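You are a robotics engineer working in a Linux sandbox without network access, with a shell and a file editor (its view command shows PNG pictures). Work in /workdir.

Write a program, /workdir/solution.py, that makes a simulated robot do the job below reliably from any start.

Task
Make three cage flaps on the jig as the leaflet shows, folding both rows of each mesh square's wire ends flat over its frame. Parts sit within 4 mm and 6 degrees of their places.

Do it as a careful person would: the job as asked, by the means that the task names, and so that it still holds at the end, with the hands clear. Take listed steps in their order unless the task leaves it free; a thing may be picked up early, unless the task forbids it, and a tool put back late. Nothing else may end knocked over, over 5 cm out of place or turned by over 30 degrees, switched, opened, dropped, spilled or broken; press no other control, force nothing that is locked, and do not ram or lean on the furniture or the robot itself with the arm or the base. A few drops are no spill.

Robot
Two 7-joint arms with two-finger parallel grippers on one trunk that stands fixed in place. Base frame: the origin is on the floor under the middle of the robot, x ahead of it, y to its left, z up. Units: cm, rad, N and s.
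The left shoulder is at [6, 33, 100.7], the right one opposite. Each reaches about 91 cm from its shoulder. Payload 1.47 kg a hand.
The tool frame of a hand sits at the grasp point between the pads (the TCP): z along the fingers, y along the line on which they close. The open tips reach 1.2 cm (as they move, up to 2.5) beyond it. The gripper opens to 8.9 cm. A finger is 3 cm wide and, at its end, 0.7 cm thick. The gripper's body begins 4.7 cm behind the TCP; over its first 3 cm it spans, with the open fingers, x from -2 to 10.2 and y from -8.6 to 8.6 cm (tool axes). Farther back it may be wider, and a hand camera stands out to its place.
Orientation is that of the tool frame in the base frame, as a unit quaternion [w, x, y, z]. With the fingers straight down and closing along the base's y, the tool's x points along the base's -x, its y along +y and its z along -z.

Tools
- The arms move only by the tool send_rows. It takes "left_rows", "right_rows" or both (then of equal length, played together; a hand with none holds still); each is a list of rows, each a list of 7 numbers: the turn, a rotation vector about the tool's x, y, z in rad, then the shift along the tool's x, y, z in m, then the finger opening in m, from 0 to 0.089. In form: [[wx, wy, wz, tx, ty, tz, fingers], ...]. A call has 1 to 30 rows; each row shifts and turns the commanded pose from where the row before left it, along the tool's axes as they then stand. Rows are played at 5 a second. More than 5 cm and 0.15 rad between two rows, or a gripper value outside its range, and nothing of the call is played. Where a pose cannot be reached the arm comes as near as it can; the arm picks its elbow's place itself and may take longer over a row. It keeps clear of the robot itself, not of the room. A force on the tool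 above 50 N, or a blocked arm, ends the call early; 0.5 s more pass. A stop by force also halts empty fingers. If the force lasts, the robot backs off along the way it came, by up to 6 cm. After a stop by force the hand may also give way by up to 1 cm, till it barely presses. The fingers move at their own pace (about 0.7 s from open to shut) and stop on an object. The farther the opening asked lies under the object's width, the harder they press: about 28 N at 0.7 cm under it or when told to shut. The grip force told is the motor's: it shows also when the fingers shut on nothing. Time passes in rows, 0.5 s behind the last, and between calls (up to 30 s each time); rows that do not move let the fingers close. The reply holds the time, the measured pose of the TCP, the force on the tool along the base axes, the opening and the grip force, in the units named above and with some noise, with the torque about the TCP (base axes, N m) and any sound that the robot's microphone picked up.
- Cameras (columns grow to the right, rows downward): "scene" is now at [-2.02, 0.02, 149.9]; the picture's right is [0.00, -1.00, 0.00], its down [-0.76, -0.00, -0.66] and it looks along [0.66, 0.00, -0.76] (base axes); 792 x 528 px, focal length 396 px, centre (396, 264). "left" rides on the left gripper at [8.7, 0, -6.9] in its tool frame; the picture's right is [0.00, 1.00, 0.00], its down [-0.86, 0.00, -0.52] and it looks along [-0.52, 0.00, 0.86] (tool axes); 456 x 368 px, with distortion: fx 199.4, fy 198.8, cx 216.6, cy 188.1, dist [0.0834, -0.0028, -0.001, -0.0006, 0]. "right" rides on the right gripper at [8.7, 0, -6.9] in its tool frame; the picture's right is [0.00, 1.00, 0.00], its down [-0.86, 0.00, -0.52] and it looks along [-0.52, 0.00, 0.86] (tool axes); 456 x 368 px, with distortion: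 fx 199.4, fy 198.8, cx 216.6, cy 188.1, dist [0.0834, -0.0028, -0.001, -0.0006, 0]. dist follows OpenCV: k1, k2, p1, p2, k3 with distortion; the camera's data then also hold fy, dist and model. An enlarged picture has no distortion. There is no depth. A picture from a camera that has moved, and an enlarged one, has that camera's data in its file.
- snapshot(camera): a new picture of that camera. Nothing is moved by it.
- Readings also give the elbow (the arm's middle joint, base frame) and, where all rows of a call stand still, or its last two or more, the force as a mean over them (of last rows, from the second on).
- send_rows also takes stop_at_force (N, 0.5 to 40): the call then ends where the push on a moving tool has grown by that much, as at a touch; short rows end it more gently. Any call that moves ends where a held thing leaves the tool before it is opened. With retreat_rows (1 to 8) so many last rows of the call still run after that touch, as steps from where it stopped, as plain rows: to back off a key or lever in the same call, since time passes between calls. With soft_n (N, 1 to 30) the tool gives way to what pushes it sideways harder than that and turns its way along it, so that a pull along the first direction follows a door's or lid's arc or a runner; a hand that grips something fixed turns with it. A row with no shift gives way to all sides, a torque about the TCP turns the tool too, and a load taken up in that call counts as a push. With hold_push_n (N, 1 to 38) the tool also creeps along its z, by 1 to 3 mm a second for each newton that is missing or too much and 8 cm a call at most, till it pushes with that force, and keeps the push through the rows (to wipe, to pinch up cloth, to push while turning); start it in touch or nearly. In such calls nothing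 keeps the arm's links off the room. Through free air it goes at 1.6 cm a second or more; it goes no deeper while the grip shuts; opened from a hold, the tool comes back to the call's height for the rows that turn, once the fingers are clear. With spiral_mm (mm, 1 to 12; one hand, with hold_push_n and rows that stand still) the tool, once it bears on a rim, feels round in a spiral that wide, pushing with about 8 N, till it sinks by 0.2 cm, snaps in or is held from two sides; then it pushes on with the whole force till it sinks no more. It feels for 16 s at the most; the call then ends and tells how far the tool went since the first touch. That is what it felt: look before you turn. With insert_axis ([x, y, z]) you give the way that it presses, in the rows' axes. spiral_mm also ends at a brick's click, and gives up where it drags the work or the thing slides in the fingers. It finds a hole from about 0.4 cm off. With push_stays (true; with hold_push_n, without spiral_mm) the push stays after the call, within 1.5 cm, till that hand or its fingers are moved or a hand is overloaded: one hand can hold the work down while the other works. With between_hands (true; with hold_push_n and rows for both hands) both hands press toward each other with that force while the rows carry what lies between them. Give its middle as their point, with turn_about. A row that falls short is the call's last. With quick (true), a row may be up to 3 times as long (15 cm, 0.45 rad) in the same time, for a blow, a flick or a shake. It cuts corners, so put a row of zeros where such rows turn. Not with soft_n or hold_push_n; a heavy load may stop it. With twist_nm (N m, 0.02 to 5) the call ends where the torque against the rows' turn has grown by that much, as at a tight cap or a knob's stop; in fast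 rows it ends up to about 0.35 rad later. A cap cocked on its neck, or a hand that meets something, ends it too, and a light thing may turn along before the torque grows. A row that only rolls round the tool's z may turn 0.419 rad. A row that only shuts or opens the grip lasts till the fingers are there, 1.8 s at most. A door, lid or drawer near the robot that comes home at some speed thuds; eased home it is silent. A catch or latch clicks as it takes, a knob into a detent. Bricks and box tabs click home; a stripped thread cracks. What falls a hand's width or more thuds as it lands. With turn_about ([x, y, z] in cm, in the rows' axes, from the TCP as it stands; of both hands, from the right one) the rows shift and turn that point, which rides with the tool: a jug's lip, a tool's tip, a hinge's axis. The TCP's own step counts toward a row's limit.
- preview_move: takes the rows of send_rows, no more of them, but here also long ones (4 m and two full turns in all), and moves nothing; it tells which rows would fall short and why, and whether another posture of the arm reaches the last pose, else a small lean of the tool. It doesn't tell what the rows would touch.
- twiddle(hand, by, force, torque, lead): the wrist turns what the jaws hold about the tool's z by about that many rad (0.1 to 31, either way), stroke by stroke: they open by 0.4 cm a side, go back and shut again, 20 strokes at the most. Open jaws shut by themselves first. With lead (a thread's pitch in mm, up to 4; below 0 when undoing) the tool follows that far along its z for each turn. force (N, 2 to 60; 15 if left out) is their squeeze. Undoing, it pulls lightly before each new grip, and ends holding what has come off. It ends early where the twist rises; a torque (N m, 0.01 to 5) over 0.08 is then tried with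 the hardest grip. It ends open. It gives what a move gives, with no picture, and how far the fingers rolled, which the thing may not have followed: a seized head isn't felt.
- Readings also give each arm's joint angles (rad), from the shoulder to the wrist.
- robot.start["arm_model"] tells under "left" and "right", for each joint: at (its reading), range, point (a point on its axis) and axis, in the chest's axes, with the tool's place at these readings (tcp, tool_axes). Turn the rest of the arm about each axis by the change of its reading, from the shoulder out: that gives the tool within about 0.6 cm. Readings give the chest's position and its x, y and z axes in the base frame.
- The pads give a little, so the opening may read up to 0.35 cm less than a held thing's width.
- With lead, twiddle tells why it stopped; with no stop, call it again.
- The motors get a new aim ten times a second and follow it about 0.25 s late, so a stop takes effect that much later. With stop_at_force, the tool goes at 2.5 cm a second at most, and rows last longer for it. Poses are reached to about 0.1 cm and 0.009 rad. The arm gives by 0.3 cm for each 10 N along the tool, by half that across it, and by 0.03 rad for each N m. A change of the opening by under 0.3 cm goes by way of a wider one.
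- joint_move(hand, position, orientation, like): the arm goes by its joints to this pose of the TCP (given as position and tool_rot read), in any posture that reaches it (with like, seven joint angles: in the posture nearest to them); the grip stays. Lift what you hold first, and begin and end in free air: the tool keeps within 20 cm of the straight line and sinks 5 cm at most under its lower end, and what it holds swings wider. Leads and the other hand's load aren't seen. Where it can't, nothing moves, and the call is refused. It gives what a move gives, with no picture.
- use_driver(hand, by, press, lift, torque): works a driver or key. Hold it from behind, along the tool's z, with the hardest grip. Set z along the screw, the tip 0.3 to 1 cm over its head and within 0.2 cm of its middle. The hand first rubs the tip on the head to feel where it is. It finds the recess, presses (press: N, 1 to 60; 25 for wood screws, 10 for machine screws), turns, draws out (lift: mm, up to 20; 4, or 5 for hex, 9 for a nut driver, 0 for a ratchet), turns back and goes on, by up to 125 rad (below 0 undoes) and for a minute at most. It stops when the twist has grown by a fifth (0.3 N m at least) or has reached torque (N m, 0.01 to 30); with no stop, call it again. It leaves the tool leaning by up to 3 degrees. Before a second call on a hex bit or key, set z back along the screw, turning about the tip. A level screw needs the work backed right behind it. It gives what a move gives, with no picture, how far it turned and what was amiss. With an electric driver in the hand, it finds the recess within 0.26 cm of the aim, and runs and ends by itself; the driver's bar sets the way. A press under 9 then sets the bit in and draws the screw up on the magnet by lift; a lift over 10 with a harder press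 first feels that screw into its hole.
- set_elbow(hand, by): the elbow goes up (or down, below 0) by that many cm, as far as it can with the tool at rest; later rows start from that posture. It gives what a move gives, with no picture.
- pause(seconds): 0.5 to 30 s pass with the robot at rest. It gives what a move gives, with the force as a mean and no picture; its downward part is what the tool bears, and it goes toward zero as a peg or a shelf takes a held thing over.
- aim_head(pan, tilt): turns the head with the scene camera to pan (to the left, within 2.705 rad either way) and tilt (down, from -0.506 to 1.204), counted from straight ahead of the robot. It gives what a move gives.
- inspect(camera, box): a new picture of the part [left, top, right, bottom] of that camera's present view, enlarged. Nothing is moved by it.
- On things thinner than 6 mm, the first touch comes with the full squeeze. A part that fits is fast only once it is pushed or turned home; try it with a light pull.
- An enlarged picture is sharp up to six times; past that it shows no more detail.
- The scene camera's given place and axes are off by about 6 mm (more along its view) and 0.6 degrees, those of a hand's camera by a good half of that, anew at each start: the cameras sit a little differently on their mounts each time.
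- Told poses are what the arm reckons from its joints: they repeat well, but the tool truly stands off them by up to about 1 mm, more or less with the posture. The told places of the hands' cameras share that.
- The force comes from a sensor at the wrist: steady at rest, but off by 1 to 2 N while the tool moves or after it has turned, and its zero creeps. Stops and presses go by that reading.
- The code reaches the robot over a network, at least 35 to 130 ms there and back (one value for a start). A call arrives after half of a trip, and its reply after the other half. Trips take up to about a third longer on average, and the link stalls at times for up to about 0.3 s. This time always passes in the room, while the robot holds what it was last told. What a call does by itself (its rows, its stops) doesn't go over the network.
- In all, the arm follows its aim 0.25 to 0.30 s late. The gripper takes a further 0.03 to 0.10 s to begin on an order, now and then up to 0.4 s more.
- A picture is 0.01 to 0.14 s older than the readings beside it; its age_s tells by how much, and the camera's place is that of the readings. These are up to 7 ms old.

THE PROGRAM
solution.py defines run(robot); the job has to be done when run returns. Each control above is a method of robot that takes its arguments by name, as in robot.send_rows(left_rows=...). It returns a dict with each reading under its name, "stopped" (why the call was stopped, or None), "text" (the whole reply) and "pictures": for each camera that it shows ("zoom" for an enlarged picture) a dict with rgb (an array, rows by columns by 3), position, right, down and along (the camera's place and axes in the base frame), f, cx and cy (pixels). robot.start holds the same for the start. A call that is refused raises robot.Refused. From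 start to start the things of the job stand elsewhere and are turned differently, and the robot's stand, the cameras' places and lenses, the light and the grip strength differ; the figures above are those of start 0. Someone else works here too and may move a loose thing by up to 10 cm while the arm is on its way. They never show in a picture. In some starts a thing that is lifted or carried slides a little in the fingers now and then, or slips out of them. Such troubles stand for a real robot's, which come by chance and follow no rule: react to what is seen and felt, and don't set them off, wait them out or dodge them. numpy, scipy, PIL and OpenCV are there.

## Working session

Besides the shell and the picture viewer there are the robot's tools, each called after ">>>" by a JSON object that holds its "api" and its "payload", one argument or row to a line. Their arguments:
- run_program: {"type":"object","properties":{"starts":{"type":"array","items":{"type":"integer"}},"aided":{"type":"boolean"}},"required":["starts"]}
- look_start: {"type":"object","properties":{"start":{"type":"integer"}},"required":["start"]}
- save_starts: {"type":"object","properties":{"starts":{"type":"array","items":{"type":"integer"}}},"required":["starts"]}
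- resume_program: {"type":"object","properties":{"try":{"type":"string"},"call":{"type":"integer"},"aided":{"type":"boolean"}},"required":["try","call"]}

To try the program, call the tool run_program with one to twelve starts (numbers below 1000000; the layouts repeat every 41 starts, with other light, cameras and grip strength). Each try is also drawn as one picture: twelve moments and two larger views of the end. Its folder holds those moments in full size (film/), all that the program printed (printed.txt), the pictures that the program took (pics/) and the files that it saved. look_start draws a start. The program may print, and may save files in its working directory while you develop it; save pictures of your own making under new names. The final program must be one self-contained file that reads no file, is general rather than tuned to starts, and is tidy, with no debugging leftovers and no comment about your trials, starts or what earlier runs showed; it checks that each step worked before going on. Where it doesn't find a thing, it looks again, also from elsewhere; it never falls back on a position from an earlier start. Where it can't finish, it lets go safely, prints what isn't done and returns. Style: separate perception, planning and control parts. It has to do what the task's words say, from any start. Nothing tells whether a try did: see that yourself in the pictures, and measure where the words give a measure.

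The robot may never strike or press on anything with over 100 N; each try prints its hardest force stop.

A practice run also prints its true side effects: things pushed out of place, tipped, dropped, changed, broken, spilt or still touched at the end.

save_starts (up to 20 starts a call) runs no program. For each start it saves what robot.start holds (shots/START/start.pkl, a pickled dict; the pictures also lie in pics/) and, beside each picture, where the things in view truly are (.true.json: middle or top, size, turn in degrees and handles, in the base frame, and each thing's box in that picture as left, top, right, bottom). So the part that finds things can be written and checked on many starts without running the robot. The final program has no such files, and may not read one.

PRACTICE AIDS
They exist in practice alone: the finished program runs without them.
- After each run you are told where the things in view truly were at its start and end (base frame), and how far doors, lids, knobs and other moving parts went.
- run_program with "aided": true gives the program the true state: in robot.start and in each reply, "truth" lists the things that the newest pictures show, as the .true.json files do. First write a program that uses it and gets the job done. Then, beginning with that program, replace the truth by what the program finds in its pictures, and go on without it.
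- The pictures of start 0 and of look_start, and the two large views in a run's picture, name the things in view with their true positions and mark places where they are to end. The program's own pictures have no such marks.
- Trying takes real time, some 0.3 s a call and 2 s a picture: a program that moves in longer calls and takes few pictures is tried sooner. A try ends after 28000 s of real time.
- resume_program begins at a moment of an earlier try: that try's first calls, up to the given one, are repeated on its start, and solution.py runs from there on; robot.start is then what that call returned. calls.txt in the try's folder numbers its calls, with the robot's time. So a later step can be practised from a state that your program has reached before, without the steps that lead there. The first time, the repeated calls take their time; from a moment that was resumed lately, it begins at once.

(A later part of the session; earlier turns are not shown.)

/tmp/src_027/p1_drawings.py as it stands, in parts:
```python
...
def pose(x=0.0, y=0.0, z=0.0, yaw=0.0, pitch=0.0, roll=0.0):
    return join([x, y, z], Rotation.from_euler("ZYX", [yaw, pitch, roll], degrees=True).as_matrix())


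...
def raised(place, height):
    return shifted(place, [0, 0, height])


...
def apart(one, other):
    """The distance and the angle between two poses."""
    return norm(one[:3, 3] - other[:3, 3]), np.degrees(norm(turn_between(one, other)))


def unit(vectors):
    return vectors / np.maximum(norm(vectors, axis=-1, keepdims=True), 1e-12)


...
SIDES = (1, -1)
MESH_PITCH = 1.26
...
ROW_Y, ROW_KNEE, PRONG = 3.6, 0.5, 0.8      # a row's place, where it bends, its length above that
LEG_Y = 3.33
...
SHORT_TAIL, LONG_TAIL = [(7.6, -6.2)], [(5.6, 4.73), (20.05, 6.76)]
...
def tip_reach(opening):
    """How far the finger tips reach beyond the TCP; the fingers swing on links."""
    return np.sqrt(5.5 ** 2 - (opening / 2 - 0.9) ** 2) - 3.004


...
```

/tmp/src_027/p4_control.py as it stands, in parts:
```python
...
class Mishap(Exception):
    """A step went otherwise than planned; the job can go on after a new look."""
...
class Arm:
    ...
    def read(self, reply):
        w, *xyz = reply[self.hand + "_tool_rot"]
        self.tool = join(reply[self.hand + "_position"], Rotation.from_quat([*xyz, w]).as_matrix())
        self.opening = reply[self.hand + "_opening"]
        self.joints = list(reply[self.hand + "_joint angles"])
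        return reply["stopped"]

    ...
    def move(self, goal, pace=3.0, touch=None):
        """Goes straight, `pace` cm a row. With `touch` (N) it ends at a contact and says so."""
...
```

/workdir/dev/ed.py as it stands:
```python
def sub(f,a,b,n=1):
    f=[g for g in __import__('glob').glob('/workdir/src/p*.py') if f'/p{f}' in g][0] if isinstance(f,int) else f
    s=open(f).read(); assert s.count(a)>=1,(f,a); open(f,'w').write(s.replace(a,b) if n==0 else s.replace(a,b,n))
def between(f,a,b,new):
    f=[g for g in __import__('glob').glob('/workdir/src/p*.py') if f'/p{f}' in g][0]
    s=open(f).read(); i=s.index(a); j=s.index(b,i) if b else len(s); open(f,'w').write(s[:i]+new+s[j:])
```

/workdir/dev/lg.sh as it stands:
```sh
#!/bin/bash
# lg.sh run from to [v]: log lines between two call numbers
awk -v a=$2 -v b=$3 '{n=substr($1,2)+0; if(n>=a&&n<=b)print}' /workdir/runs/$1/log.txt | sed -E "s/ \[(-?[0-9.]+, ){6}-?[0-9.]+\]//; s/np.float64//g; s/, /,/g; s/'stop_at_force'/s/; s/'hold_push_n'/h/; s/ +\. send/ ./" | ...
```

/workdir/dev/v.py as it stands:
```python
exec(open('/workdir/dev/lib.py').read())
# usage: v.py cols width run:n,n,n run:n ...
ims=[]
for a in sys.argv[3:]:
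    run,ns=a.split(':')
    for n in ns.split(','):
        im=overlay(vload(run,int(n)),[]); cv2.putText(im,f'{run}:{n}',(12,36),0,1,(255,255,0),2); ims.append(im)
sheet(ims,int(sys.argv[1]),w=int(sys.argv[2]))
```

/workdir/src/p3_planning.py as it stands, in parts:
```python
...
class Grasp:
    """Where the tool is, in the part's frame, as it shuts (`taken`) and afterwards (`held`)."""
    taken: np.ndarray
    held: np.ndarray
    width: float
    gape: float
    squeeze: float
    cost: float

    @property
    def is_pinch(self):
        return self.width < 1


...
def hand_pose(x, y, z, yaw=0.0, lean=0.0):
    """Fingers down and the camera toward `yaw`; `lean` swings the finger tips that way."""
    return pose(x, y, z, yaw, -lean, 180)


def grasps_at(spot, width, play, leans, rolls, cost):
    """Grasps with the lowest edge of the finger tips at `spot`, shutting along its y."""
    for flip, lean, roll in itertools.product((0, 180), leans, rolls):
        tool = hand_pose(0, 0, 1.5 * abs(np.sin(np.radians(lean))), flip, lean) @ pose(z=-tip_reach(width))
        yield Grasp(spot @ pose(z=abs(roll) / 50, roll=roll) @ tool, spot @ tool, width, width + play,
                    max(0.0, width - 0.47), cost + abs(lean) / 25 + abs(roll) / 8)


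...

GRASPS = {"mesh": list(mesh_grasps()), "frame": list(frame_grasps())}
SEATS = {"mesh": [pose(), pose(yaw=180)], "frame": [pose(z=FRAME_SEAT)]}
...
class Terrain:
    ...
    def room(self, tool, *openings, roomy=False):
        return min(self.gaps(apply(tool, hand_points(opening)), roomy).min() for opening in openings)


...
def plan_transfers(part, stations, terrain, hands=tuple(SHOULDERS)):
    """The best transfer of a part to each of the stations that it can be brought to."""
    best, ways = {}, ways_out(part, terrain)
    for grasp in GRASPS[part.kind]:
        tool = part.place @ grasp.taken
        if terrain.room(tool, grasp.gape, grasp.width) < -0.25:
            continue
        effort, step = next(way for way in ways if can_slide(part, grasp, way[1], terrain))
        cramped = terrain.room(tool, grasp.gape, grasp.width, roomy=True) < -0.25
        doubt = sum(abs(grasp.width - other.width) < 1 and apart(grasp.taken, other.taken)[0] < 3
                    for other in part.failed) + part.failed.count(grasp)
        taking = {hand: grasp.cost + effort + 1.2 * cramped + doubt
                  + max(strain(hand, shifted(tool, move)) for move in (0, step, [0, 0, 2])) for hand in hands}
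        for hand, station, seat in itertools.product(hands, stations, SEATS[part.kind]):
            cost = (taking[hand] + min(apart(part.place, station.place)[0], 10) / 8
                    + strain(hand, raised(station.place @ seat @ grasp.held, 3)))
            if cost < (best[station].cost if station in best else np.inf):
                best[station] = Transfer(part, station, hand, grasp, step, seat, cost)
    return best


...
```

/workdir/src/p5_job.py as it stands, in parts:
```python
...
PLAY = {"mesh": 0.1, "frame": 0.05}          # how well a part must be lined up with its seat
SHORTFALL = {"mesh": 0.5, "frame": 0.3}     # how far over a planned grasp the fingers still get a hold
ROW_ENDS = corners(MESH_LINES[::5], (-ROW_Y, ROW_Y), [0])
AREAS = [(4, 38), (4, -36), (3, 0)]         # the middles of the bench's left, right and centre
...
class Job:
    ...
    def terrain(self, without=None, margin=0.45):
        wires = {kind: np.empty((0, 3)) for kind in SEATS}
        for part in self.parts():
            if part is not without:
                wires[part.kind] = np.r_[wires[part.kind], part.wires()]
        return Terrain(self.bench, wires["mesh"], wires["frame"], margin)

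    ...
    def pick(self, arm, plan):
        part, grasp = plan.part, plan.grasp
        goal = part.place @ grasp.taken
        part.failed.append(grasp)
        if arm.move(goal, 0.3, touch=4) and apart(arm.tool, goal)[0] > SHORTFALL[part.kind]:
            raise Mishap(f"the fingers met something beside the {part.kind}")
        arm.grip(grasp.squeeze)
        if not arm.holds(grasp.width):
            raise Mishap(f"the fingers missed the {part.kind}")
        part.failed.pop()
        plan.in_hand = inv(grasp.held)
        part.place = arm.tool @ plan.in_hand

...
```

>>> {"api": "run_program", "payload": {
  "starts": [47,62,64,65,66,68,82,83]
}}

```text
start 47: the program ran to its end; ended at 475 s after 399 calls; force stops 0; side effects: none; picture: runs/030_start47/film.png
truly, at the start (base frame, cm): pronged mesh square middle [55.9, 28.2, 75.4], turned -172.0 degrees; bent flap frame middle [79.1, 32.3, 77.3], turned -90.0 degrees; pronged mesh square middle [67.7, 23.4, 75.4], turned -4.0 degrees; bent flap frame middle [79.1, -30.7, 77.3], turned -90.0 degrees; pronged mesh square middle [59.6, -42.3, 75.4], turned 38.0 degrees; bent flap frame middle [79.1, -42.4, 77.3], turned -90.0 degrees
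truly, at the end (base frame, cm): pronged mesh square middle [64.9, 7.6, 78.4], turned -90.0 degrees; bent flap frame middle [72.0, 7.9, 78.5], turned -90.0 degrees; pronged mesh square middle [64.9, -5.1, 78.4], turned 89.0 degrees; bent flap frame middle [72.0, -17.2, 78.5], turned -90.0 degrees; pronged mesh square middle [64.9, -17.5, 78.4], turned 89.0 degrees; bent flap frame middle [72.0, -4.8, 78.5], turned -91.0 degrees
truly, parts that move: row of wire ends turns from -30 (shut) to 105 (open) degrees: -0 at the start, -0 to -0 on the way, 0 at the end; row of wire ends turns from -30 (shut) to 105 (open) degrees: 0 at the start, 0 to 0 on the way, 0 at the end; row of wire ends turns from -30 (shut) to 105 (open) degrees: -0 at the start, -0 to -0 on the way, -0 at the end; row of wire ends turns from -30 (shut) to 105 (open) degrees: 0 at the start, 0 to 0 on the way, 0 at the end; row of wire ends turns from -30 (shut) to 105 (open) degrees: -0 at the start, -0 to -0 on the way, 0 at the end; row of wire ends turns from -30 (shut) to 105 (open) degrees: 0 at the start, 0 to 0 on the way, -0 at the end; row of wire ends turns from -30 (shut) to 105 (open) degrees: -0 at the start, -0 to -0 on the way, 0 at the end; row of wire ends turns from -30 (shut) to 105 (open) degrees: 0 at the start, 0 to 0 on the way, 0 at the end
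Trying again: the mesh is not in the hand
Trying again: the frame is not in the hand
Trying again: the fingers missed the frame
Trying again: the fingers missed the frame
Trying again: the fingers missed the frame
The middle flap: done
The left flap: done
The right flap: done

start 62: the program ran to its end; ended at 420 s after 332 calls; force stops 0; side effects: none; picture: runs/030_start62/film.png
truly, at the start (base frame, cm): pronged mesh square middle [56.0, 32.2, 75.4], turned -95.0 degrees; bent flap frame middle [79.1, 37.3, 77.3], turned -90.0 degrees; pronged mesh square middle [66.5, 27.6, 75.4], turned 104.0 degrees; bent flap frame middle [79.1, -25.7, 77.3], turned -90.0 degrees; pronged mesh square middle [56.7, -27.0, 75.4], turned -48.0 degrees; bent flap frame middle [79.1, -37.4, 77.3], turned -90.0 degrees
truly, at the end (base frame, cm): pronged mesh square middle [64.9, 12.6, 78.4], turned -90.0 degrees; bent flap frame middle [72.0, 13.0, 78.5], turned -89.0 degrees; pronged mesh square middle [64.9, 0.1, 78.4], turned 90.0 degrees; bent flap frame middle [72.0, 0.5, 78.5], turned -90.0 degrees; pronged mesh square middle [65.0, -12.6, 78.4], turned -90.0 degrees; bent flap frame middle [72.1, -12.3, 78.5], turned -90.0 degrees
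truly, parts that move: row of wire ends turns from -30 (shut) to 105 (open) degrees: 0 at the start, 0 to 0 on the way, -0 at the end; row of wire ends turns from -30 (shut) to 105 (open) degrees: -0 at the start, -0 to -0 on the way, 0 at the end; row of wire ends turns from -30 (shut) to 105 (open) degrees: 0 at the start, 0 to 0 on the way, 0 at the end; row of wire ends turns from -30 (shut) to 105 (open) degrees: 0 at the start, 0 to 0 on the way, 0 at the end; row of wire ends turns from -30 (shut) to 105 (open) degrees: -0 at the start, -0 to -0 on the way, -0 at the end; row of wire ends turns from -30 (shut) to 105 (open) degrees: 0 at the start, 0 to 0 on the way, 0 at the end; row of wire ends turns from -30 (shut) to 105 (open) degrees: -0 at the start, -0 to -0 on the way, -0 at the end; row of wire ends turns from -30 (shut) to 105 (open) degrees: -0 at the start, -0 to -0 on the way, -0 at the end
Trying again: the mesh is not in the hand
Trying again: the frame is not in the hand
The middle flap: done
The left flap: done
The right flap: done

start 64: the program ran to its end; ended at 496 s after 384 calls; force stops 0; side effects: none; picture: runs/030_start64/film.png
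truly, at the start (base frame, cm): pronged mesh square middle [54.6, 35.0, 75.4], turned -20.0 degrees; bent flap frame middle [79.1, 37.3, 77.3], turned -90.0 degrees; pronged mesh square middle [70.0, 27.0, 75.4], turned -90.0 degrees; bent flap frame middle [79.1, -25.7, 77.3], turned -90.0 degrees; pronged mesh square middle [62.2, -26.2, 75.4], turned 10.0 degrees; bent flap frame middle [79.1, -37.4, 77.3], turned -90.0 degrees; flap jig middle [68.5, 0.7, 77.1], turned -90.0 degrees; cage flap job board middle [78.5, 0.0, 75.6], turned -90.0 degrees
truly, at the end (base frame, cm): pronged mesh square middle [64.9, 0.1, 78.4], turned -90.0 degrees; bent flap frame middle [72.0, 13.0, 78.5], turned -89.0 degrees; pronged mesh square middle [64.9, 12.6, 78.4], turned -90.0 degrees; bent flap frame middle [72.0, 0.4, 78.5], turned -90.0 degrees; pronged mesh square middle [64.9, -12.6, 78.4], turned 90.0 degrees; bent flap frame middle [71.9, -12.4, 78.5], turned -90.0 degrees
truly, parts that move: row of wire ends turns from -30 (shut) to 105 (open) degrees: -0 at the start, -0 to -0 on the way, -0 at the end; row of wire ends turns from -30 (shut) to 105 (open) degrees: 0 at the start, 0 to 0 on the way, 0 at the end; row of wire ends turns from -30 (shut) to 105 (open) degrees: -0 at the start, -0 to -0 on the way, -0 at the end; row of wire ends turns from -30 (shut) to 105 (open) degrees: 0 at the start, 0 to 0 on the way, 0 at the end; row of wire ends turns from -30 (shut) to 105 (open) degrees: -0 at the start, -0 to -0 on the way, -0 at the end; row of wire ends turns from -30 (shut) to 105 (open) degrees: -0 at the start, -0 to -0 on the way, -0 at the end; row of wire ends turns from -30 (shut) to 105 (open) degrees: 0 at the start, 0 to 0 on the way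, 0 at the end; row of wire ends turns from -30 (shut) to 105 (open) degrees: -0 at the start, -0 to -0 on the way, -0 at the end
Trying again: the mesh is not in the hand
Trying again: the frame is not in the hand
The middle flap: done
The left flap: done
The right flap: done

start 65: the program ran to its end; ended at 425 s after 366 calls; force stops 0; side effects: none; picture: runs/030_start65/film.png
truly, at the start (base frame, cm): pronged mesh square middle [55.0, 28.0, 75.4], turned -23.0 degrees; bent flap frame middle [79.1, 37.3, 77.3], turned -90.0 degrees; pronged mesh square middle [70.0, 27.0, 75.4], turned -90.0 degrees; bent flap frame middle [79.1, -25.7, 77.3], turned -90.0 degrees; pronged mesh square middle [61.6, -30.3, 75.4], turned -175.0 degrees; bent flap frame middle [79.1, -37.4, 77.3], turned -90.0 degrees; row of wire ends middle [58.3, 26.6, 76.1], turned to 0.0 degrees (shut -30.0, open 105.0); flap jig middle [68.5, 0.7, 77.1], turned -90.0 degrees
truly, at the end (base frame, cm): pronged mesh square middle [64.9, -0.1, 78.4], turned -90.0 degrees; bent flap frame middle [72.0, 12.9, 78.5], turned -90.0 degrees; pronged mesh square middle [65.0, 12.6, 78.4], turned -90.0 degrees; bent flap frame middle [72.0, -12.1, 78.5], turned -89.0 degrees; pronged mesh square middle [64.9, -12.5, 78.4], turned -90.0 degrees; bent flap frame middle [72.0, 0.3, 78.5], turned -90.0 degrees
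truly, parts that move: row of wire ends turns from -30 (shut) to 105 (open) degrees: 0 at the start, 0 to 0 on the way, 0 at the end; row of wire ends turns from -30 (shut) to 105 (open) degrees: 0 at the start, 0 to 0 on the way, 0 at the end; row of wire ends turns from -30 (shut) to 105 (open) degrees: -0 at the start, -0 to -0 on the way, -0 at the end; row of wire ends turns from -30 (shut) to 105 (open) degrees: -0 at the start, -0 to -0 on the way, -0 at the end; row of wire ends turns from -30 (shut) to 105 (open) degrees: -0 at the start, -0 to -0 on the way, 0 at the end; row of wire ends turns from -30 (shut) to 105 (open) degrees: 0 at the start, 0 to 0 on the way, -0 at the end; row of wire ends turns from -30 (shut) to 105 (open) degrees: -0 at the start, -0 to -0 on the way, -0 at the end; row of wire ends turns from -30 (shut) to 105 (open) degrees: 0 at the start, 0 to 0 on the way, 0 at the end
Trying again: the mesh is not in the hand
Trying again: the frame is not in the hand
The middle flap: done
The left flap: done
The right flap: done

start 66: the program ran to its end; ended at 445 s after 351 calls; force stops 0; side effects: none; picture: runs/030_start66/film.png
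truly, at the start (base frame, cm): pronged mesh square middle [60.4, 29.9, 75.4], turned 174.0 degrees; bent flap frame middle [79.1, 32.3, 77.3], turned -90.0 degrees; pronged mesh square middle [73.3, 22.7, 75.4], turned 41.0 degrees; bent flap frame middle [79.1, -30.7, 77.3], turned -90.0 degrees; pronged mesh square middle [62.9, -36.8, 75.4], turned 94.0 degrees; bent flap frame middle [79.1, -42.4, 77.3], turned -90.0 degrees; flap jig middle [68.5, -4.3, 77.1], turned -90.0 degrees
truly, at the end (base frame, cm): pronged mesh square middle [64.9, -5.1, 78.4], turned 90.0 degrees; bent flap frame middle [71.9, 8.0, 78.5], turned -90.0 degrees; pronged mesh square middle [64.9, 7.6, 78.4], turned 90.0 degrees; bent flap frame middle [72.0, -4.8, 78.5], turned -90.0 degrees; pronged mesh square middle [64.9, -17.4, 78.4], turned 90.0 degrees; bent flap frame middle [72.1, -17.1, 78.5], turned -90.0 degrees
truly, parts that move: row of wire ends turns from -30 (shut) to 105 (open) degrees: 0 at the start, 0 to 0 on the way, 0 at the end; row of wire ends turns from -30 (shut) to 105 (open) degrees: 0 at the start, 0 to 0 on the way, 0 at the end; row of wire ends turns from -30 (shut) to 105 (open) degrees: -0 at the start, -0 to -0 on the way, -0 at the end; row of wire ends turns from -30 (shut) to 105 (open) degrees: -0 at the start, -0 to -0 on the way, -0 at the end; row of wire ends turns from -30 (shut) to 105 (open) degrees: 0 at the start, 0 to 0 on the way, -0 at the end; row of wire ends turns from -30 (shut) to 105 (open) degrees: 0 at the start, 0 to 0 on the way, 0 at the end; row of wire ends turns from -30 (shut) to 105 (open) degrees: 0 at the start, 0 to 0 on the way, 0 at the end; row of wire ends turns from -30 (shut) to 105 (open) degrees: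 0 at the start, 0 to 0 on the way, 0 at the end
Trying again: the mesh is not in the hand
Trying again: the frame is not in the hand
The middle flap: done
The left flap: done
The right flap: done

start 68: the program ran to its end; ended at 514 s after 431 calls; force stops 0; side effects: none; picture: runs/030_start68/film.png
truly, at the start (base frame, cm): pronged mesh square middle [59.0, 22.0, 75.4], turned -90.0 degrees; bent flap frame middle [79.1, 32.3, 77.3], turned -90.0 degrees; pronged mesh square middle [61.4, 33.6, 75.4], turned -135.0 degrees; bent flap frame middle [79.1, -30.7, 77.3], turned -90.0 degrees; pronged mesh square middle [57.8, -42.6, 75.4], turned 83.0 degrees; bent flap frame middle [79.1, -42.4, 77.3], turned -90.0 degrees; flap jig middle [68.5, -4.3, 77.1], turned -90.0 degrees; row of wire ends middle [59.0, 25.6, 76.1], turned to -0.0 degrees (shut -30.0, open 105.0); row of wire ends middle [59.0, 18.4, 76.1], turned to 0.0 degrees (shut -30.0, open 105.0); cage flap job board middle [78.5, -5.0, 75.6], turned -90.0 degrees
truly, at the end (base frame, cm): pronged mesh square middle [65.1, -5.0, 78.4], turned -91.0 degrees; bent flap frame middle [72.2, 17.7, 76.4], turned -89.0 degrees; pronged mesh square middle [65.0, 7.5, 78.4], turned -90.0 degrees; bent flap frame middle [79.1, -30.7, 77.3], turned -90.0 degrees; pronged mesh square middle [65.0, -17.6, 78.4], turned 90.0 degrees; bent flap frame middle [72.1, -4.7, 78.5], turned -91.0 degrees
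truly, parts that move: row of wire ends turns from -30 (shut) to 105 (open) degrees: -0 at the start, -0 to -0 on the way, 0 at the end; row of wire ends turns from -30 (shut) to 105 (open) degrees: 0 at the start, 0 to 0 on the way, 0 at the end; row of wire ends turns from -30 (shut) to 105 (open) degrees: 0 at the start, 0 to 0 on the way, 0 at the end; row of wire ends turns from -30 (shut) to 105 (open) degrees: -0 at the start, -0 to -0 on the way, -0 at the end; row of wire ends turns from -30 (shut) to 105 (open) degrees: 0 at the start, 0 to 0 on the way, -0 at the end; row of wire ends turns from -30 (shut) to 105 (open) degrees: -0 at the start, -0 to -0 on the way, -0 at the end; row of wire ends turns from -30 (shut) to 105 (open) degrees: 0 at the start, 0 to 0 on the way, 0 at the end; row of wire ends turns from -30 (shut) to 105 (open) degrees: 0 at the start, 0 to 0 on the way, 0 at the end
Trying again: stopped in row 8 (left hand): the held thing left the tool; the commanded pose is now the measured one
Trying again: the mesh is not in the hand
Trying again: the frame is not in the hand
Trying again: stopped in row 3 (left hand): the held thing left the tool; the commanded pose is now the measured one
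Trying again: the fingers missed the frame
Trying again: the fingers missed the frame
Trying again: the fingers missed the frame
Trying again: the fingers missed the frame
Trying again: the fingers missed the frame
Trying again: the fingers missed the frame
Trying again: the fingers missed the frame
Trying again: the fingers missed the frame
Trying again: the fingers missed the frame
Trying again: stopped in row 3 (left hand): the held thing left the tool; the commanded pose is now the measured one
Not finished: too many steps failed
The middle flap: rows not folded
The left flap: frame not laid, rows not folded
The right flap: frame not laid, rows not folded

start 82: the program ran to its end; ended at 435 s after 338 calls; force stops 0; side effects: none; picture: runs/030_start82/film.png
truly, at the start (base frame, cm): pronged mesh square middle [58.0, 39.7, 75.4], turned 48.0 degrees; bent flap frame middle [79.1, 42.3, 77.3], turned -90.0 degrees; pronged mesh square middle [70.0, 32.0, 75.4], turned -90.0 degrees; bent flap frame middle [79.1, -20.7, 77.3], turned -90.0 degrees; pronged mesh square middle [60.6, -21.1, 75.4], turned 95.0 degrees; bent flap frame middle [79.1, -32.4, 77.3], turned -90.0 degrees; flap jig middle [68.5, 5.7, 77.1], turned -90.0 degrees
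truly, at the end (base frame, cm): pronged mesh square middle [64.9, 17.6, 78.4], turned 90.0 degrees; bent flap frame middle [72.0, 17.9, 78.5], turned -89.0 degrees; pronged mesh square middle [65.0, 5.1, 78.4], turned -90.0 degrees; bent flap frame middle [72.1, 5.5, 78.5], turned -89.0 degrees; pronged mesh square middle [64.9, -7.6, 78.4], turned 90.0 degrees; bent flap frame middle [72.0, -7.4, 78.5], turned -90.0 degrees
truly, parts that move: row of wire ends turns from -30 (shut) to 105 (open) degrees: -0 at the start, -0 to -0 on the way, 0 at the end; row of wire ends turns from -30 (shut) to 105 (open) degrees: 0 at the start, 0 to 0 on the way, -0 at the end; row of wire ends turns from -30 (shut) to 105 (open) degrees: -0 at the start, -0 to -0 on the way, -0 at the end; row of wire ends turns from -30 (shut) to 105 (open) degrees: -0 at the start, -0 to -0 on the way, 0 at the end; row of wire ends turns from -30 (shut) to 105 (open) degrees: 0 at the start, 0 to 0 on the way, 0 at the end; row of wire ends turns from -30 (shut) to 105 (open) degrees: 0 at the start, 0 to 0 on the way, -0 at the end; row of wire ends turns from -30 (shut) to 105 (open) degrees: -0 at the start, -0 to -0 on the way, -0 at the end; row of wire ends turns from -30 (shut) to 105 (open) degrees: 0 at the start, 0 to 0 on the way, 0 at the end
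Trying again: the mesh is not in the hand
Trying again: the frame is not in the hand
The middle flap: done
The left flap: done
The right flap: done

start 83: the program ran to its end; ended at 416 s after 360 calls; force stops 0; side effects: none; picture: runs/030_start83/film.png
truly, at the start (base frame, cm): pronged mesh square middle [56.5, 25.5, 75.4], turned -31.0 degrees; bent flap frame middle [79.1, 27.3, 77.3], turned -90.0 degrees; pronged mesh square middle [70.0, 17.0, 75.4], turned -90.0 degrees; bent flap frame middle [79.1, -35.7, 77.3], turned -90.0 degrees; pronged mesh square middle [56.0, -40.6, 75.4], turned -132.0 degrees; bent flap frame middle [79.1, -47.4, 77.3], turned -90.0 degrees; flap jig middle [68.5, -9.3, 77.1], turned -90.0 degrees; row of wire ends middle [53.6, -43.3, 76.1], turned to -0.0 degrees (shut -30.0, open 105.0); cage flap job board middle [78.5, -10.0, 75.6], turned -90.0 degrees; row of wire ends middle [70.0, 13.4, 76.1], turned to -0.0 degrees (shut -30.0, open 105.0)
truly, at the end (base frame, cm): pronged mesh square middle [64.9, -22.6, 78.4], turned -90.0 degrees; bent flap frame middle [71.9, 3.0, 78.5], turned -89.0 degrees; pronged mesh square middle [64.9, 2.6, 78.4], turned -90.0 degrees; bent flap frame middle [72.1, -22.3, 78.5], turned -91.0 degrees; pronged mesh square middle [65.0, -10.1, 78.4], turned -90.0 degrees; bent flap frame middle [72.1, -9.8, 78.5], turned -90.0 degrees
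truly, parts that move: row of wire ends turns from -30 (shut) to 105 (open) degrees: -0 at the start, -0 to -0 on the way, 0 at the end; row of wire ends turns from -30 (shut) to 105 (open) degrees: -0 at the start, -0 to -0 on the way, 0 at the end; row of wire ends turns from -30 (shut) to 105 (open) degrees: -0 at the start, -0 to -0 on the way, 0 at the end; row of wire ends turns from -30 (shut) to 105 (open) degrees: 0 at the start, 0 to 0 on the way, 0 at the end; row of wire ends turns from -30 (shut) to 105 (open) degrees: -0 at the start, -0 to -0 on the way, -0 at the end; row of wire ends turns from -30 (shut) to 105 (open) degrees: 0 at the start, 0 to 0 on the way, 0 at the end; row of wire ends turns from -30 (shut) to 105 (open) degrees: 0 at the start, 0 to 0 on the way, 0 at the end; row of wire ends turns from -30 (shut) to 105 (open) degrees: 0 at the start, 0 to 0 on the way, 0 at the end
Trying again: the mesh is not in the hand
Trying again: the frame is not in the hand
The middle flap: done
The left flap: done
The right flap: done
```

```bash
cd /workdir && grep -a -E "MISHAP|lined|DROP" runs/030_start68/log.txt | sed 's/, /,/g; s/np.float64//' | cut -c1-160; echo; W=170 bash dev/lg.sh 030_start68 44 56;  grep -a -E "MISHAP|lined|DROP" runs/030_start47/log.txt | sed 's/, /,/g; s/np.float64//' | cut -c1-160 | tail -12
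```

```text
[44 49] lined ('left','mesh',[59.04,22.05,75.2,-0.22],'->',(-5.0),'w',0.1,[-0.42,3.6,3.05,-0.0,-10.0,-0.0],3.23,[0.0,0.0])
[56 64] MISHAP in step stopped in row 8 (left hand): the held thing left the tool; the commanded pose is now the measured one
[63 72] lined ('left','mesh',[59.53,20.06,75.62,-1.32],'->',(-5.0),'w',7.35,[-0.3,0.0,2.13,-0.0,-10.0,-0.0],1.78,[0.0,0.0])
[70 82] DROP mesh [-2.15,9.67,5.79,-0.47,-0.15,-2.13]
[75 87] MISHAP in lay the mesh is not in the hand
[92 105] lined ('right','mesh',[63.41,2.87,77.81,0.44],'->',(-5.0),'w',0.1,[0.0,3.6,2.83,0.0,0.0,-0.0],2.84,[0.0,0.0])
[126 141] lined ('left','mesh',[61.45,33.63,75.21,135.13],'->',(7.5),'w',7.35,[-0.0,-0.0,1.89,180.0,0.0,-0.0],1.74,[-1.2,0.0])
[155 175] lined ('right','mesh',[57.72,-42.61,75.15,173.34],'->',(-17.5),'w',7.35,[-0.0,-0.0,1.89,180.0,0.0,-0.0],1.27,[0.0,0.0])
[182 206] lined ('right','frame',[71.95,-42.67,77.34,0.32],'->',(-5.0),'w',6.88,[-0.25,0.0,1.42,0.0,0.0,-0.0],1.39,[0.0,0.0])
[213 241] lined ('left','frame',[72.03,32.0,77.39,-0.2],'->',(7.5),'w',6.88,[-0.25,0.0,1.42,0.0,0.0,-0.0],1.35,[0.0,0.0])
[221 252] DROP frame [0.03,24.82,5.6,0.1,-0.03,0.35]
[226 257] MISHAP in lay the frame is not in the hand
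[238 272] lined ('left','frame',[65.07,19.85,75.91,0.22],'->',(7.5),'w',6.88,[0.08,0.0,1.66,0.0,10.0,-0.0],3.57,[0.0,0.0])
[246 282] MISHAP in step stopped in row 3 (left hand): the held thing left the tool; the commanded pose is now the measured one
[259 296] lined ('left','frame',[65.17,19.37,75.95,2.22],'->',(7.5),'w',6.88,[-0.25,0.0,1.67,0.0,0.0,-0.0],3.86,[0.0,0.0])
[266 305] MISHAP in step the fingers missed the frame
[274 316] lined ('left','frame',[65.25,19.14,75.96,2.07],'->',(7.5),'w',6.88,[-0.7,0.0,1.67,0.0,0.0,-0.0],4.97,[0.0,0.0])
[281 325] MISHAP in step the fingers missed the frame
[294 340] lined ('left','frame',[65.3,19.08,75.96,1.28],'->',(7.5),'w',6.88,[0.8,0.0,1.67,0.0,0.0,-0.0],5.99,[0.0,0.0])
[301 348] MISHAP in step the fingers missed the frame
[311 361] lined ('left','frame',[65.34,18.95,75.99,0.32],'->',(7.5),'w',6.88,[-2.2,0.0,1.67,0.0,0.0,-0.0],6.35,[0.0,0.0])
[319 371] MISHAP in step the fingers missed the frame
[332 387] lined ('left','frame',[65.36,18.89,75.98,0.03],'->',(7.5),'w',6.88,[2.0,0.0,1.67,0.0,0.0,-0.0],7.31,[0.0,0.0])
[339 395] MISHAP in step the fingers missed the frame
[346 406] lined ('left','frame',[65.43,18.87,76.03,-0.29],'->',(7.5),'w',6.88,[2.33,0.0,1.66,0.0,10.0,-0.0],6.32,[0.0,0.0])
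[354 415] MISHAP in step the fingers missed the frame
[368 432] lined ('left','frame',[65.28,18.59,76.1,-0.11],'->',(7.5),'w',6.88,[-2.53,0.0,1.91,-0.0,-10.0,-0.0],7.75,[0.0,0.0])
[375 440] MISHAP in step the fingers missed the frame
[382 449] lined ('left','frame',[65.32,18.35,76.18,0.58],'->',(7.5),'w',6.88,[1.13,0.0,1.66,0.0,10.0,-0.0],7.74,[0.0,0.0])
[389 458] MISHAP in step the fingers missed the frame
[405 477] lined ('left','frame',[65.09,17.95,76.24,1.67],'->',(7.5),'w',6.88,[-3.35,0.0,2.2,0.0,-38.0,-0.0],8.95,[0.0,0.0])
[412 486] MISHAP in step the fingers missed the frame
[422 498] lined ('left','frame',[65.22,17.58,76.37,1.39],'->',(7.5),'w',0.22,[-0.25,-3.33,1.99,0.0,0.0,-0.0],9.31,[0.0,0.0])
[430 508] MISHAP in step stopped in row 3 (left hand): the held thing left the tool; the commanded pose is now the measured one

[44 49]  spot 12 True [59.04,22.05,75.2,-0.22,0.12,0.55] inhand  
[44 49] lined ('left','mesh',[59.04,22.05,75.2,-0.22],'->',(-5.0),'w',0.1,[-0.42,3.6,3.05,-0.0,-10.0,-0.0],3.23,[0.0,0.0])
[45 51] . l 7 {s: 4} [58.66,25.65,78.28] F [0.4,0.1,0.0] o 1.33 0.1 
[46 52] . l 2  [58.66,25.65,78.28] F [0.4,0.1,0.1] o 0.08 23.5 
[47 54] . l 3 {s: 6} [58.62,25.68,79.72] F [0.0,-0.2,-0.2] o 0.08 23.8 
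[48 55] . l 4  [58.62,25.63,83.84] F [0.0,0.1,-0.4] o 0.08 23.1 
[50 56]  spot 13 True [58.98,22.06,80.76,-0.36,-0.06,0.46] inhand [-0.15,-3.6,-3.07,-0.16,9.7,0.07] 
[51 58] . l 15  [61.23,14.38,83.74] F [-1.1,0.7,-0.5] o 0.0 20.2 stopped in row 8 (left hand): the held thing left the tool; the commanded pose is now the measured one
[52 59] . l 2  [61.16,14.29,86.35] F [-0.2,0.0,-0.5] o 0.0 20.5 
[53 61]    . join l 0  [56.94,12.63,93.81] F [-0.3,-0.1,0.1] o 0.0 20.4 
[54 63] . l 2  [56.95,12.64,93.81] F [-0.2,-0.1,0.1] o 8.89 0.0 
[56 64] sweep 14 [('mesh',[59.56,20.13,75.79,-1.27,-0.67,-5.92])] 
[56 64] MISHAP in step stopped in row 8 (left hand): the held thing left the tool; the commanded pose is now the measured one
[56 64] plan ('left','mesh',[59.56,20.13,75.79,-1.27],'->',(-5.0),'w',7.35,[-0.3,0.0,2.13,-0.0,-10.0,-0.0],1.78,[0.0,0.0])
[154 176] lined ('right','frame',[71.93,-42.68,77.36,0.11],'->',(-5.0),'w',6.88,[-0.25,0.0,1.42,0.0,0.0,-0.0],1.37,[0.0,0.0])
[181 207] lined ('left','frame',[71.94,31.96,77.25,-0.08],'->',(7.5),'w',6.88,[-0.25,0.0,1.42,0.0,0.0,-0.0],1.35,[0.0,0.0])
[212 240] lined ('right','frame',[71.93,-30.99,77.37,0.13],'->',(-17.5),'w',6.88,[-0.25,0.0,1.42,0.0,0.0,-0.0],1.33,[0.0,0.0])
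[220 250] DROP frame [0.06,-22.56,5.76,0.19,0.15,-0.41]
[225 256] MISHAP in lay the frame is not in the hand
[237 270] lined ('right','frame',[64.94,-27.88,76.45,1.18],'->',(-17.5),'w',6.88,[2.33,0.0,1.91,0.0,10.0,-0.0],5.06,[0.0,0.0])
[244 279] MISHAP in step the fingers missed the frame
[254 292] lined ('right','frame',[64.94,-27.86,76.47,1.11],'->',(-17.5),'w',6.88,[2.33,0.0,1.91,0.0,10.0,-0.0],7.06,[0.0,0.0])
[261 300] MISHAP in step the fingers missed the frame
[271 314] lined ('right','frame',[64.94,-27.86,76.45,1.01],'->',(-17.5),'w',6.88,[2.33,0.0,1.91,0.0,10.0,-0.0],9.06,[0.0,0.0])
[278 323] MISHAP in step the fingers missed the frame
[288 336] lined ('right','frame',[64.95,-27.93,76.44,0.97],'->',(-17.5),'w',0.22,[0.8,-3.33,1.99,0.0,0.0,-0.0],9.26,[0.0,0.0])
```

```bash
cd /workdir && W=150 bash dev/lg.sh 030_start68 238 242; W=150 bash dev/lg.sh 030_start68 259 262;  W=150 bash dev/lg.sh 030_start68 311 314; W=150 bash dev/lg.sh 030_start68 422 426; W=150 bash dev/lg.sh 030_start47 237 240; python3 dev/v.py 3 620 030_start68:58,59,$(grep -a "^\[422.*spot" runs/030_start68/log.txt | awk '{print $4}') 030_start47:$(grep -a "^\[23[0-7].*\(spot\|sweep\)" runs/030_start47/log.txt | awk '{print $4}' | paste -sd,)
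```

```text
[238 272]  spot 57 True [65.07,19.85,75.91,0.22,-1.16,-7.45] inhand  
[238 272] lined ('left','frame',[65.07,19.85,75.91,0.22],'->',(7.5),'w',6.88,[0.08,0.0,1.66,0.0,10.0,-0.0],3.57,[0.0,0.0])
[239 274] . l 7 {s: 4} [65.1,20.08,77.59] F [0.2,0.8,1.0] o 7.96 0.3 
[240 275] . l 2  [65.24,19.65,78.08] F [-0.7,-2.9,6.8] o 6.55 4.4 
[241 276] . l 5 {s: 6} [65.0,19.97,78.0] F [-0.5,0.1,0.5] o 6.36 0.1 stopped in row 3 (left hand): the held thing left the tool; the commanded pose is
[242 278] . l 4  [65.12,19.96,86.21] F [-0.1,-0.4,0.2] o 6.36 0.0 
[259 296]  spot 64 True [65.17,19.37,75.95,2.22,-1.25,-7.82] inhand  
[259 296] lined ('left','frame',[65.17,19.37,75.95,2.22],'->',(7.5),'w',6.88,[-0.25,0.0,1.67,0.0,0.0,-0.0],3.86,[0.0,0.0])
[260 298] . l 7 {s: 4} [64.89,19.59,77.59] F [0.0,0.3,0.0] o 7.96 0.1 
[261 300] . l 2  [65.02,19.5,77.91] F [0.1,-1.2,4.4] o 6.44 2.0 
[262 301] . l 4  [64.9,19.62,86.27] F [0.4,0.0,0.3] o 6.36 0.1 
[311 361]  spot 77 True [65.34,18.95,75.99,0.32,-1.32,-8.8] inhand  
[311 361] lined ('left','frame',[65.34,18.95,75.99,0.32],'->',(7.5),'w',6.88,[-2.2,0.0,1.67,0.0,0.0,-0.0],6.35,[0.0,0.0])
[312 363] . l 7 {s: 4} [63.08,19.19,77.55] F [0.4,-0.2,0.2] o 7.96 0.0 
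[313 364] . l 2  [63.2,19.2,77.91] F [-0.4,0.6,5.4] o 6.47 1.9 
[314 366] . l 2  [63.17,19.21,77.94] F [-0.1,-0.1,-0.3] o 7.1 0.1 
[422 498]  spot 107 True [65.22,17.58,76.37,1.39,-2.05,-13.25] inhand  
[422 498] lined ('left','frame',[65.22,17.58,76.37,1.39],'->',(7.5),'w',0.22,[-0.25,-3.33,1.99,0.0,0.0,-0.0],9.31,[0.0,0.0])
[423 500] . l 7 {s: 4} [64.96,14.8,79.21] F [0.0,0.0,0.8] o 1.52 0.0 stopped in row 7 (left hand): the force on the tool changed by as much as was ask
[424 501] . l 2  [64.95,14.79,79.2] F [0.1,0.4,0.4] o 0.2 24.8 
[425 502] . l 3 {s: 6} [64.94,14.79,80.58] F [0.0,-0.3,-0.1] o 0.0 20.3 stopped in row 3 (left hand): the held thing left the tool; the commanded pose
[426 504] . l 3  [64.98,14.75,86.27] F [-0.2,-0.6,-0.5] o 0.0 20.1 
[237 270]  spot 54 True [64.94,-27.88,76.45,1.18,-7.71,-7.83] inhand  
[237 270] lined ('right','frame',[64.94,-27.88,76.45,1.18],'->',(-17.5),'w',6.88,[2.33,0.0,1.91,0.0,10.0,-0.0],5.06,[0.0,0.0])
[238 272] . r 7 {s: 4} [66.94,-27.6,78.61] F [0.0,-0.1,-0.1] o 7.96 0.1 
[239 274] . r 2  [67.09,-27.47,78.94] F [0.0,0.5,3.8] o 6.4 0.8 
[240 275] . r 4  [66.97,-27.58,86.23] F [-0.2,-0.2,-0.2] o 6.36 0.2 
```

View /tmp/m.png

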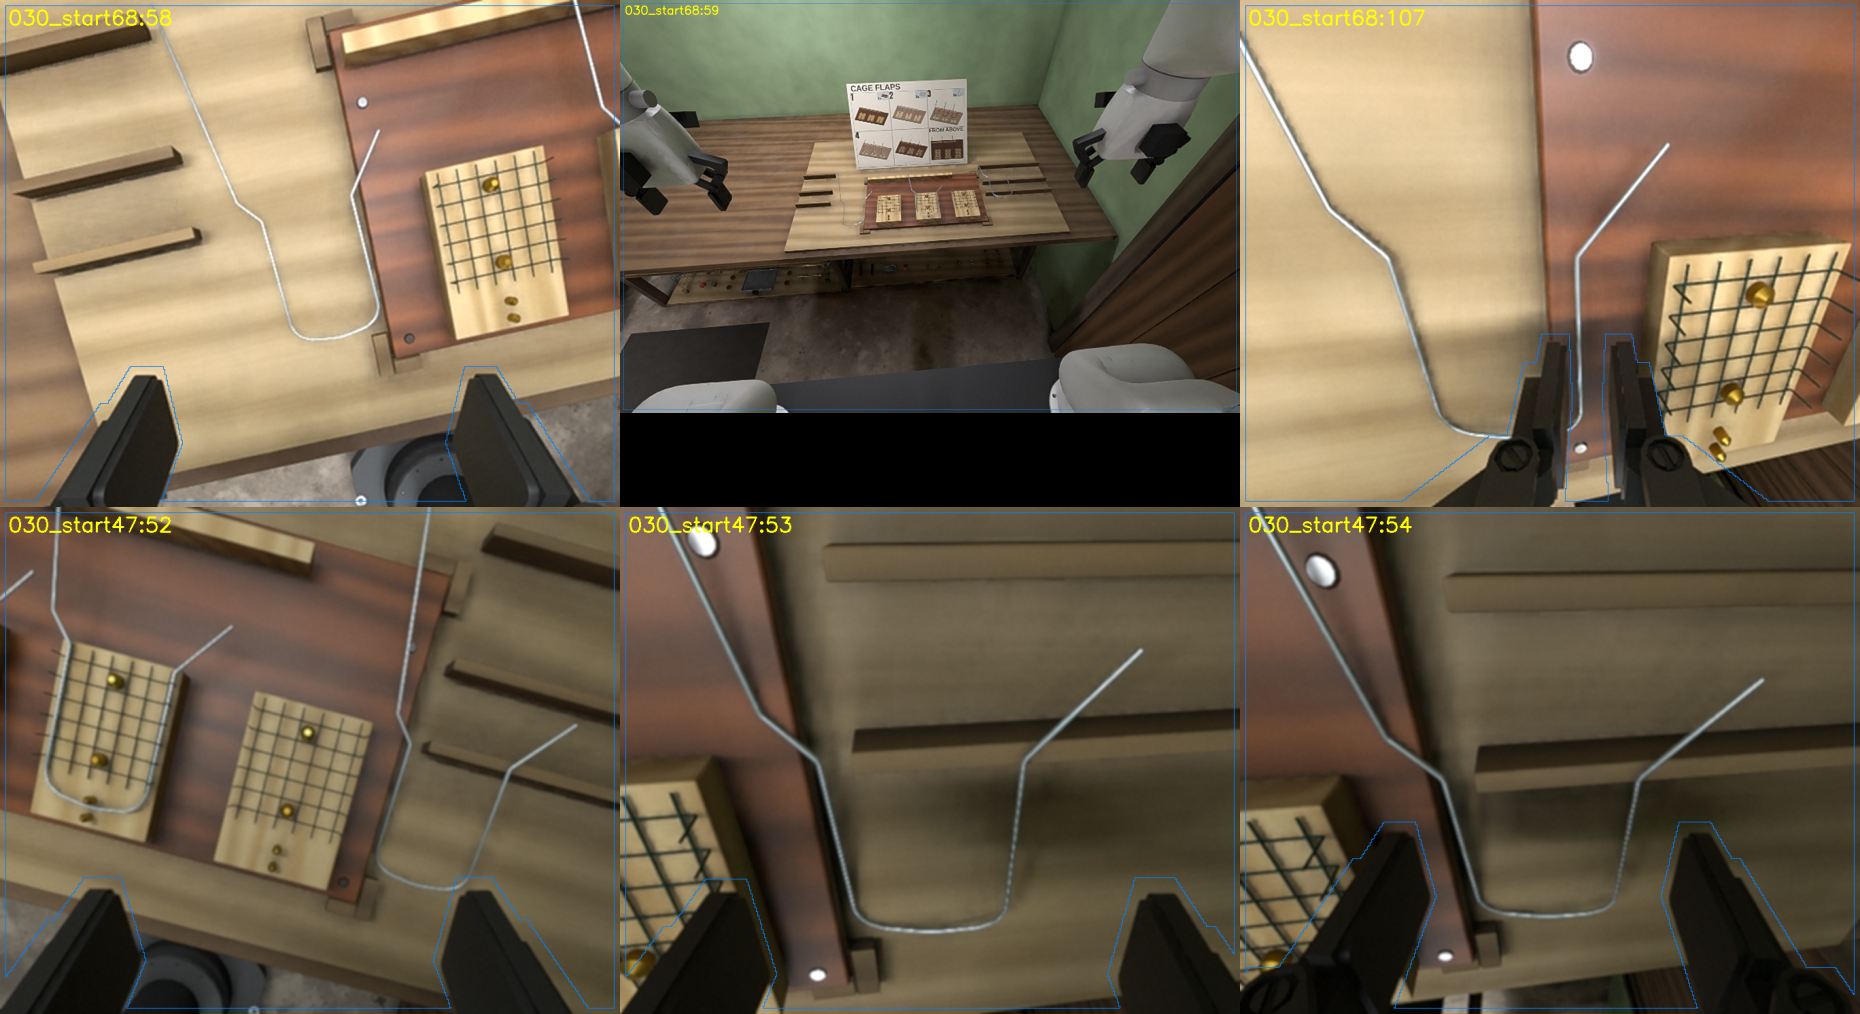

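```bash
cd /workdir && grep -a -h -A40 "DROP frame" runs/030_start{62,64,65,66,82,83}/log.txt | grep -a lined | sed 's/, /,/g; s/np.float64//' | cut -c1-150; python3 - <<'E'
exec(open('/workdir/dev/ed.py').read())
sub(3,'''    squeeze: float
    cost: float
''','''    squeeze: float
    depth: float        # how far the finger tips reach past what they hold
    cost: float
''')
between(3,"def grasps_at(","GRASPS = {",'''def grasps_at(spot, depth, width, play, leans, rolls, cost):
    """Grasps with the lowest edge of the finger tips `depth` under `spot`, shutting along its y."""
    spot = spot @ pose(z=-depth)
    for flip, lean, roll in itertools.product((0, 180), leans, rolls):
        tool = hand_pose(0, 0, 1.5 * abs(np.sin(np.radians(lean))), flip, lean) @ pose(z=-tip_reach(width))
        yield Grasp(spot @ pose(z=abs(roll) / 50, roll=roll) @ tool, spot @ tool, width, width + play,
                    max(0.0, width - 0.47), depth, cost + abs(lean) / 25 + abs(roll) / 8)


def mesh_grasps():
    """Across both rows, else pinching one row. Such a pinch may roll outward: the mesh tips up."""
    leans, top = (0, 10, 20, 30, -10, -20), ROW_KNEE + PRONG
    for x in (0, -MESH_PITCH, MESH_PITCH, -2 * MESH_PITCH, 2 * MESH_PITCH):
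        yield from grasps_at(pose(x, 0, top), 1.15, 7.35, 0.95, leans, [0], x * x / 4)
        for side in SIDES:
            yield from grasps_at(pose(x, side * ROW_Y, top), 0.9, 0.1, 1.2, leans,
                                 -side * np.array([0, 8, 16]), 1.5 + x * x / 4)


def frame_grasps():
    """Across both legs, else pinching the long tail or a leg. A pinch may roll about the round wire."""
    leans = (0, 10, 20, 30, 38, 45, -10)
    root, end = np.array(LONG_TAIL)
    way = unit(end - root)
    tail = [(pose(*(root + along * way), 0, np.degrees(np.arctan2(way[1], way[0]))), 5 + along / 4)
            for along in (1.7, 3.5)]
    legs = [(pose(x, side * LEG_Y), 7 - side) for x in (-2, 0, 2) for side in SIDES]
    for depth, cost in ((0.45, 0), (0.2, 2.5)):
        for x in (-2.2, -1.4, -0.7, -0.25, 0.8, 2.0):
            yield from grasps_at(pose(x), depth, 6.88, 1.1, leans, [0], cost + abs(x) / 4)
        for (spot, extra), roll in itertools.product(tail + legs, (0, 8, -8, 16, -16)):
            yield from grasps_at(spot @ pose(roll=roll), depth, 0.22, 1.3, leans[:4], [0],
                                 cost + extra + abs(roll) / 16)


''')
sub(3,'''        if terrain.room(tool, grasp.gape, grasp.width) < -0.25:
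            continue
''','''        lack = max(0.0, -terrain.room(tool, grasp.gape, grasp.width))
        if lack > 0.25:
            continue
''')
sub(3,'''        taking = {hand: grasp.cost + effort + 1.2 * cramped + doubt
''','''        taking = {hand: grasp.cost + effort + 1.2 * cramped + 2 * doubt + 2 * lack / grasp.depth ** 2
''')
sub(5,'''SHORTFALL = {"mesh": 0.5, "frame": 0.3}     # how far over a planned grasp the fingers still get a hold
''','')
sub(5,'''        if arm.move(goal, 0.3, touch=4) and apart(arm.tool, goal)[0] > SHORTFALL[part.kind]:
            raise Mishap(f"the fingers met something beside the {part.kind}")
''','''        if arm.move(goal, 0.3, touch=4):
            if apart(arm.tool, goal)[0] > 0.2 + grasp.depth / 4:
                raise Mishap(f"the fingers met something beside the {part.kind}")
            if part.kind == "frame":        # keeps the tips down on what the wire lies on
                arm.move(raised(arm.tool, -0.15))
''')
E
cat dev/plans.py; python3 dev/plans.py 2>&1 | tail -40
```

```text
[174 214] lined ('right','frame',[64.92,-14.15,78.38,0.67],'->',(-12.4),'w',6.88,[-0.25,0.0,1.42,0.0,0.0,-0.0],0.32,[0.0,0.0])
[213 267] lined ('right','frame',[65.7,-20.21,76.97,-3.17],'->',(0.1),'w',0.22,[-0.25,-3.33,1.99,0.0,0.0,-0.0],9.31,[0.0,0.0])
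[215 244] lined ('left','frame',[64.63,13.98,78.44,-0.97],'->',(12.4),'w',0.22,[6.86,4.91,2.21,8.0,-10.0,-0.0],6.09,[0.0,0.0])
[247 305] lined ('right','frame',[64.7,-37.82,76.56,-0.97],'->',(-17.5),'w',6.88,[-0.25,0.0,1.42,0.0,0.0,-0.0],1.33,[0.0,0.0])
[208 258] lined ('left','frame',[64.92,31.77,75.76,0.32],'->',(17.4),'w',6.88,[-0.25,0.0,1.42,0.0,0.0,-0.0],1.33,[0.0,0.0])
[239 271] lined ('right','frame',[64.98,-22.98,78.46,-0.24],'->',(-22.5),'w',0.22,[6.08,4.8,2.41,8.0,-30.0,-0.0],6.7,[0.0,0.0])
exec(open('/workdir/dev/lib.py').read())
import json
def job_for(s):
    job=Job.__new__(Job); job.bench=bench_true(s); job.stations=[Station(job.bench@d) for d in STATIONS]; job.loose=[]; job.mishaps=0
    seen=[]
    for f in glob.glob(f'/workdir/shots/{s}/pics/*.true.json'):
        for t in json.load(open(f))['things']:
            k='mesh' if 'mesh' in t['name'] else 'frame' if 'frame' in t['name'] else None
            if k: job.note(k,true_pose(t))
    return job
if __name__=='__main__':
  for s in range(28):
    job=job_for(s); o=[len(job.loose)]; t=time.time()
    for kind in SEATS:
        while any(p.kind==kind for p in job.loose):
            p=job.next_transfer(kind)
            if p.way_out.any() or p.cost>6: o.append((kind,six(inv(job.bench)@p.part.place)[[0,1,3]].tolist(),p.grasp.width,round(float(p.cost),1),p.way_out[:2].round(1).tolist()))
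            p.part.place=p.station.place@p.seat; assert job.book(p.part)
    if len(o)>1 or o[0]<6: print(s,*o,'%.1fs'%(time.time()-t))
3 6 ('mesh', [15.12, 27.08, -9.0], 0.1, 4.7, [-0.2, -1.0]) ('mesh', [-1.47, -32.52, 74.0], 0.1, 3.5, [-1.2, -0.4]) 3.6s
7 6 ('mesh', [-2.77, -40.01, -87.0], 0.1, 3.3, [-0.4, 0.3]) 4.3s
8 6 ('mesh', [12.93, 26.18, -86.0], 7.35, 4.0, [-0.4, -0.3]) 4.6s
9 6 ('mesh', [7.33, 27.78, 128.0], 7.35, 3.0, [-0.2, -0.5]) ('mesh', [-1.77, -35.02, 155.0], 7.35, 1.7, [-1.6, 0.6]) 5.2s
12 6 ('mesh', [-2.47, -30.42, -34.0], 7.35, 2.5, [-0.3, -0.9]) 4.7s
13 6 ('mesh', [-2.67, 36.28, -91.0], 0.1, 3.5, [-0.7, 0.3]) ('mesh', [-3.47, -33.42, 103.0], 7.35, 1.8, [-0.5, -0.2]) 5.1s
15 6 ('mesh', [15.62, 27.98, 98.0], 0.1, 5.3, [0.6, -1.6]) 5.3s
16 6 ('mesh', [-2.17, 37.78, -99.0], 0.1, 4.4, [-1.2, 0.0]) ('mesh', [13.33, 29.18, 85.0], 0.1, 5.1, [-0.5, -3.0]) 4.9s
19 6 ('mesh', [-1.57, 40.28, -13.0], 7.35, 2.1, [-1.3, 1.1]) ('mesh', [-1.87, -38.22, -104.0], 0.1, 3.7, [-1.9, 0.7]) 4.7s
20 6 ('mesh', [13.23, 26.98, -28.0], 0.1, 3.9, [-0.7, -0.3]) 4.5s
22 6 ('mesh', [12.33, 26.58, 98.0], 7.35, 3.9, [0.4, -0.6]) 4.7s
23 6 ('mesh', [-2.77, -26.22, 100.0], 0.1, 3.5, [-0.7, -0.3]) 4.4s
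25 6 ('mesh', [-2.07, -31.82, -176.0], 7.35, 1.6, [-1.2, 0.0]) 4.7s
26 6 ('mesh', [-0.67, 38.78, 80.0], 0.1, 3.7, [-2.5, 0.4]) ('mesh', [13.83, 28.58, -87.0], 0.1, 4.7, [-0.5, -2.7]) 4.3s
27 6 ('mesh', [-3.57, 38.58, -45.0], 7.35, 1.7, [-1.0, 0.2]) 4.1s
```

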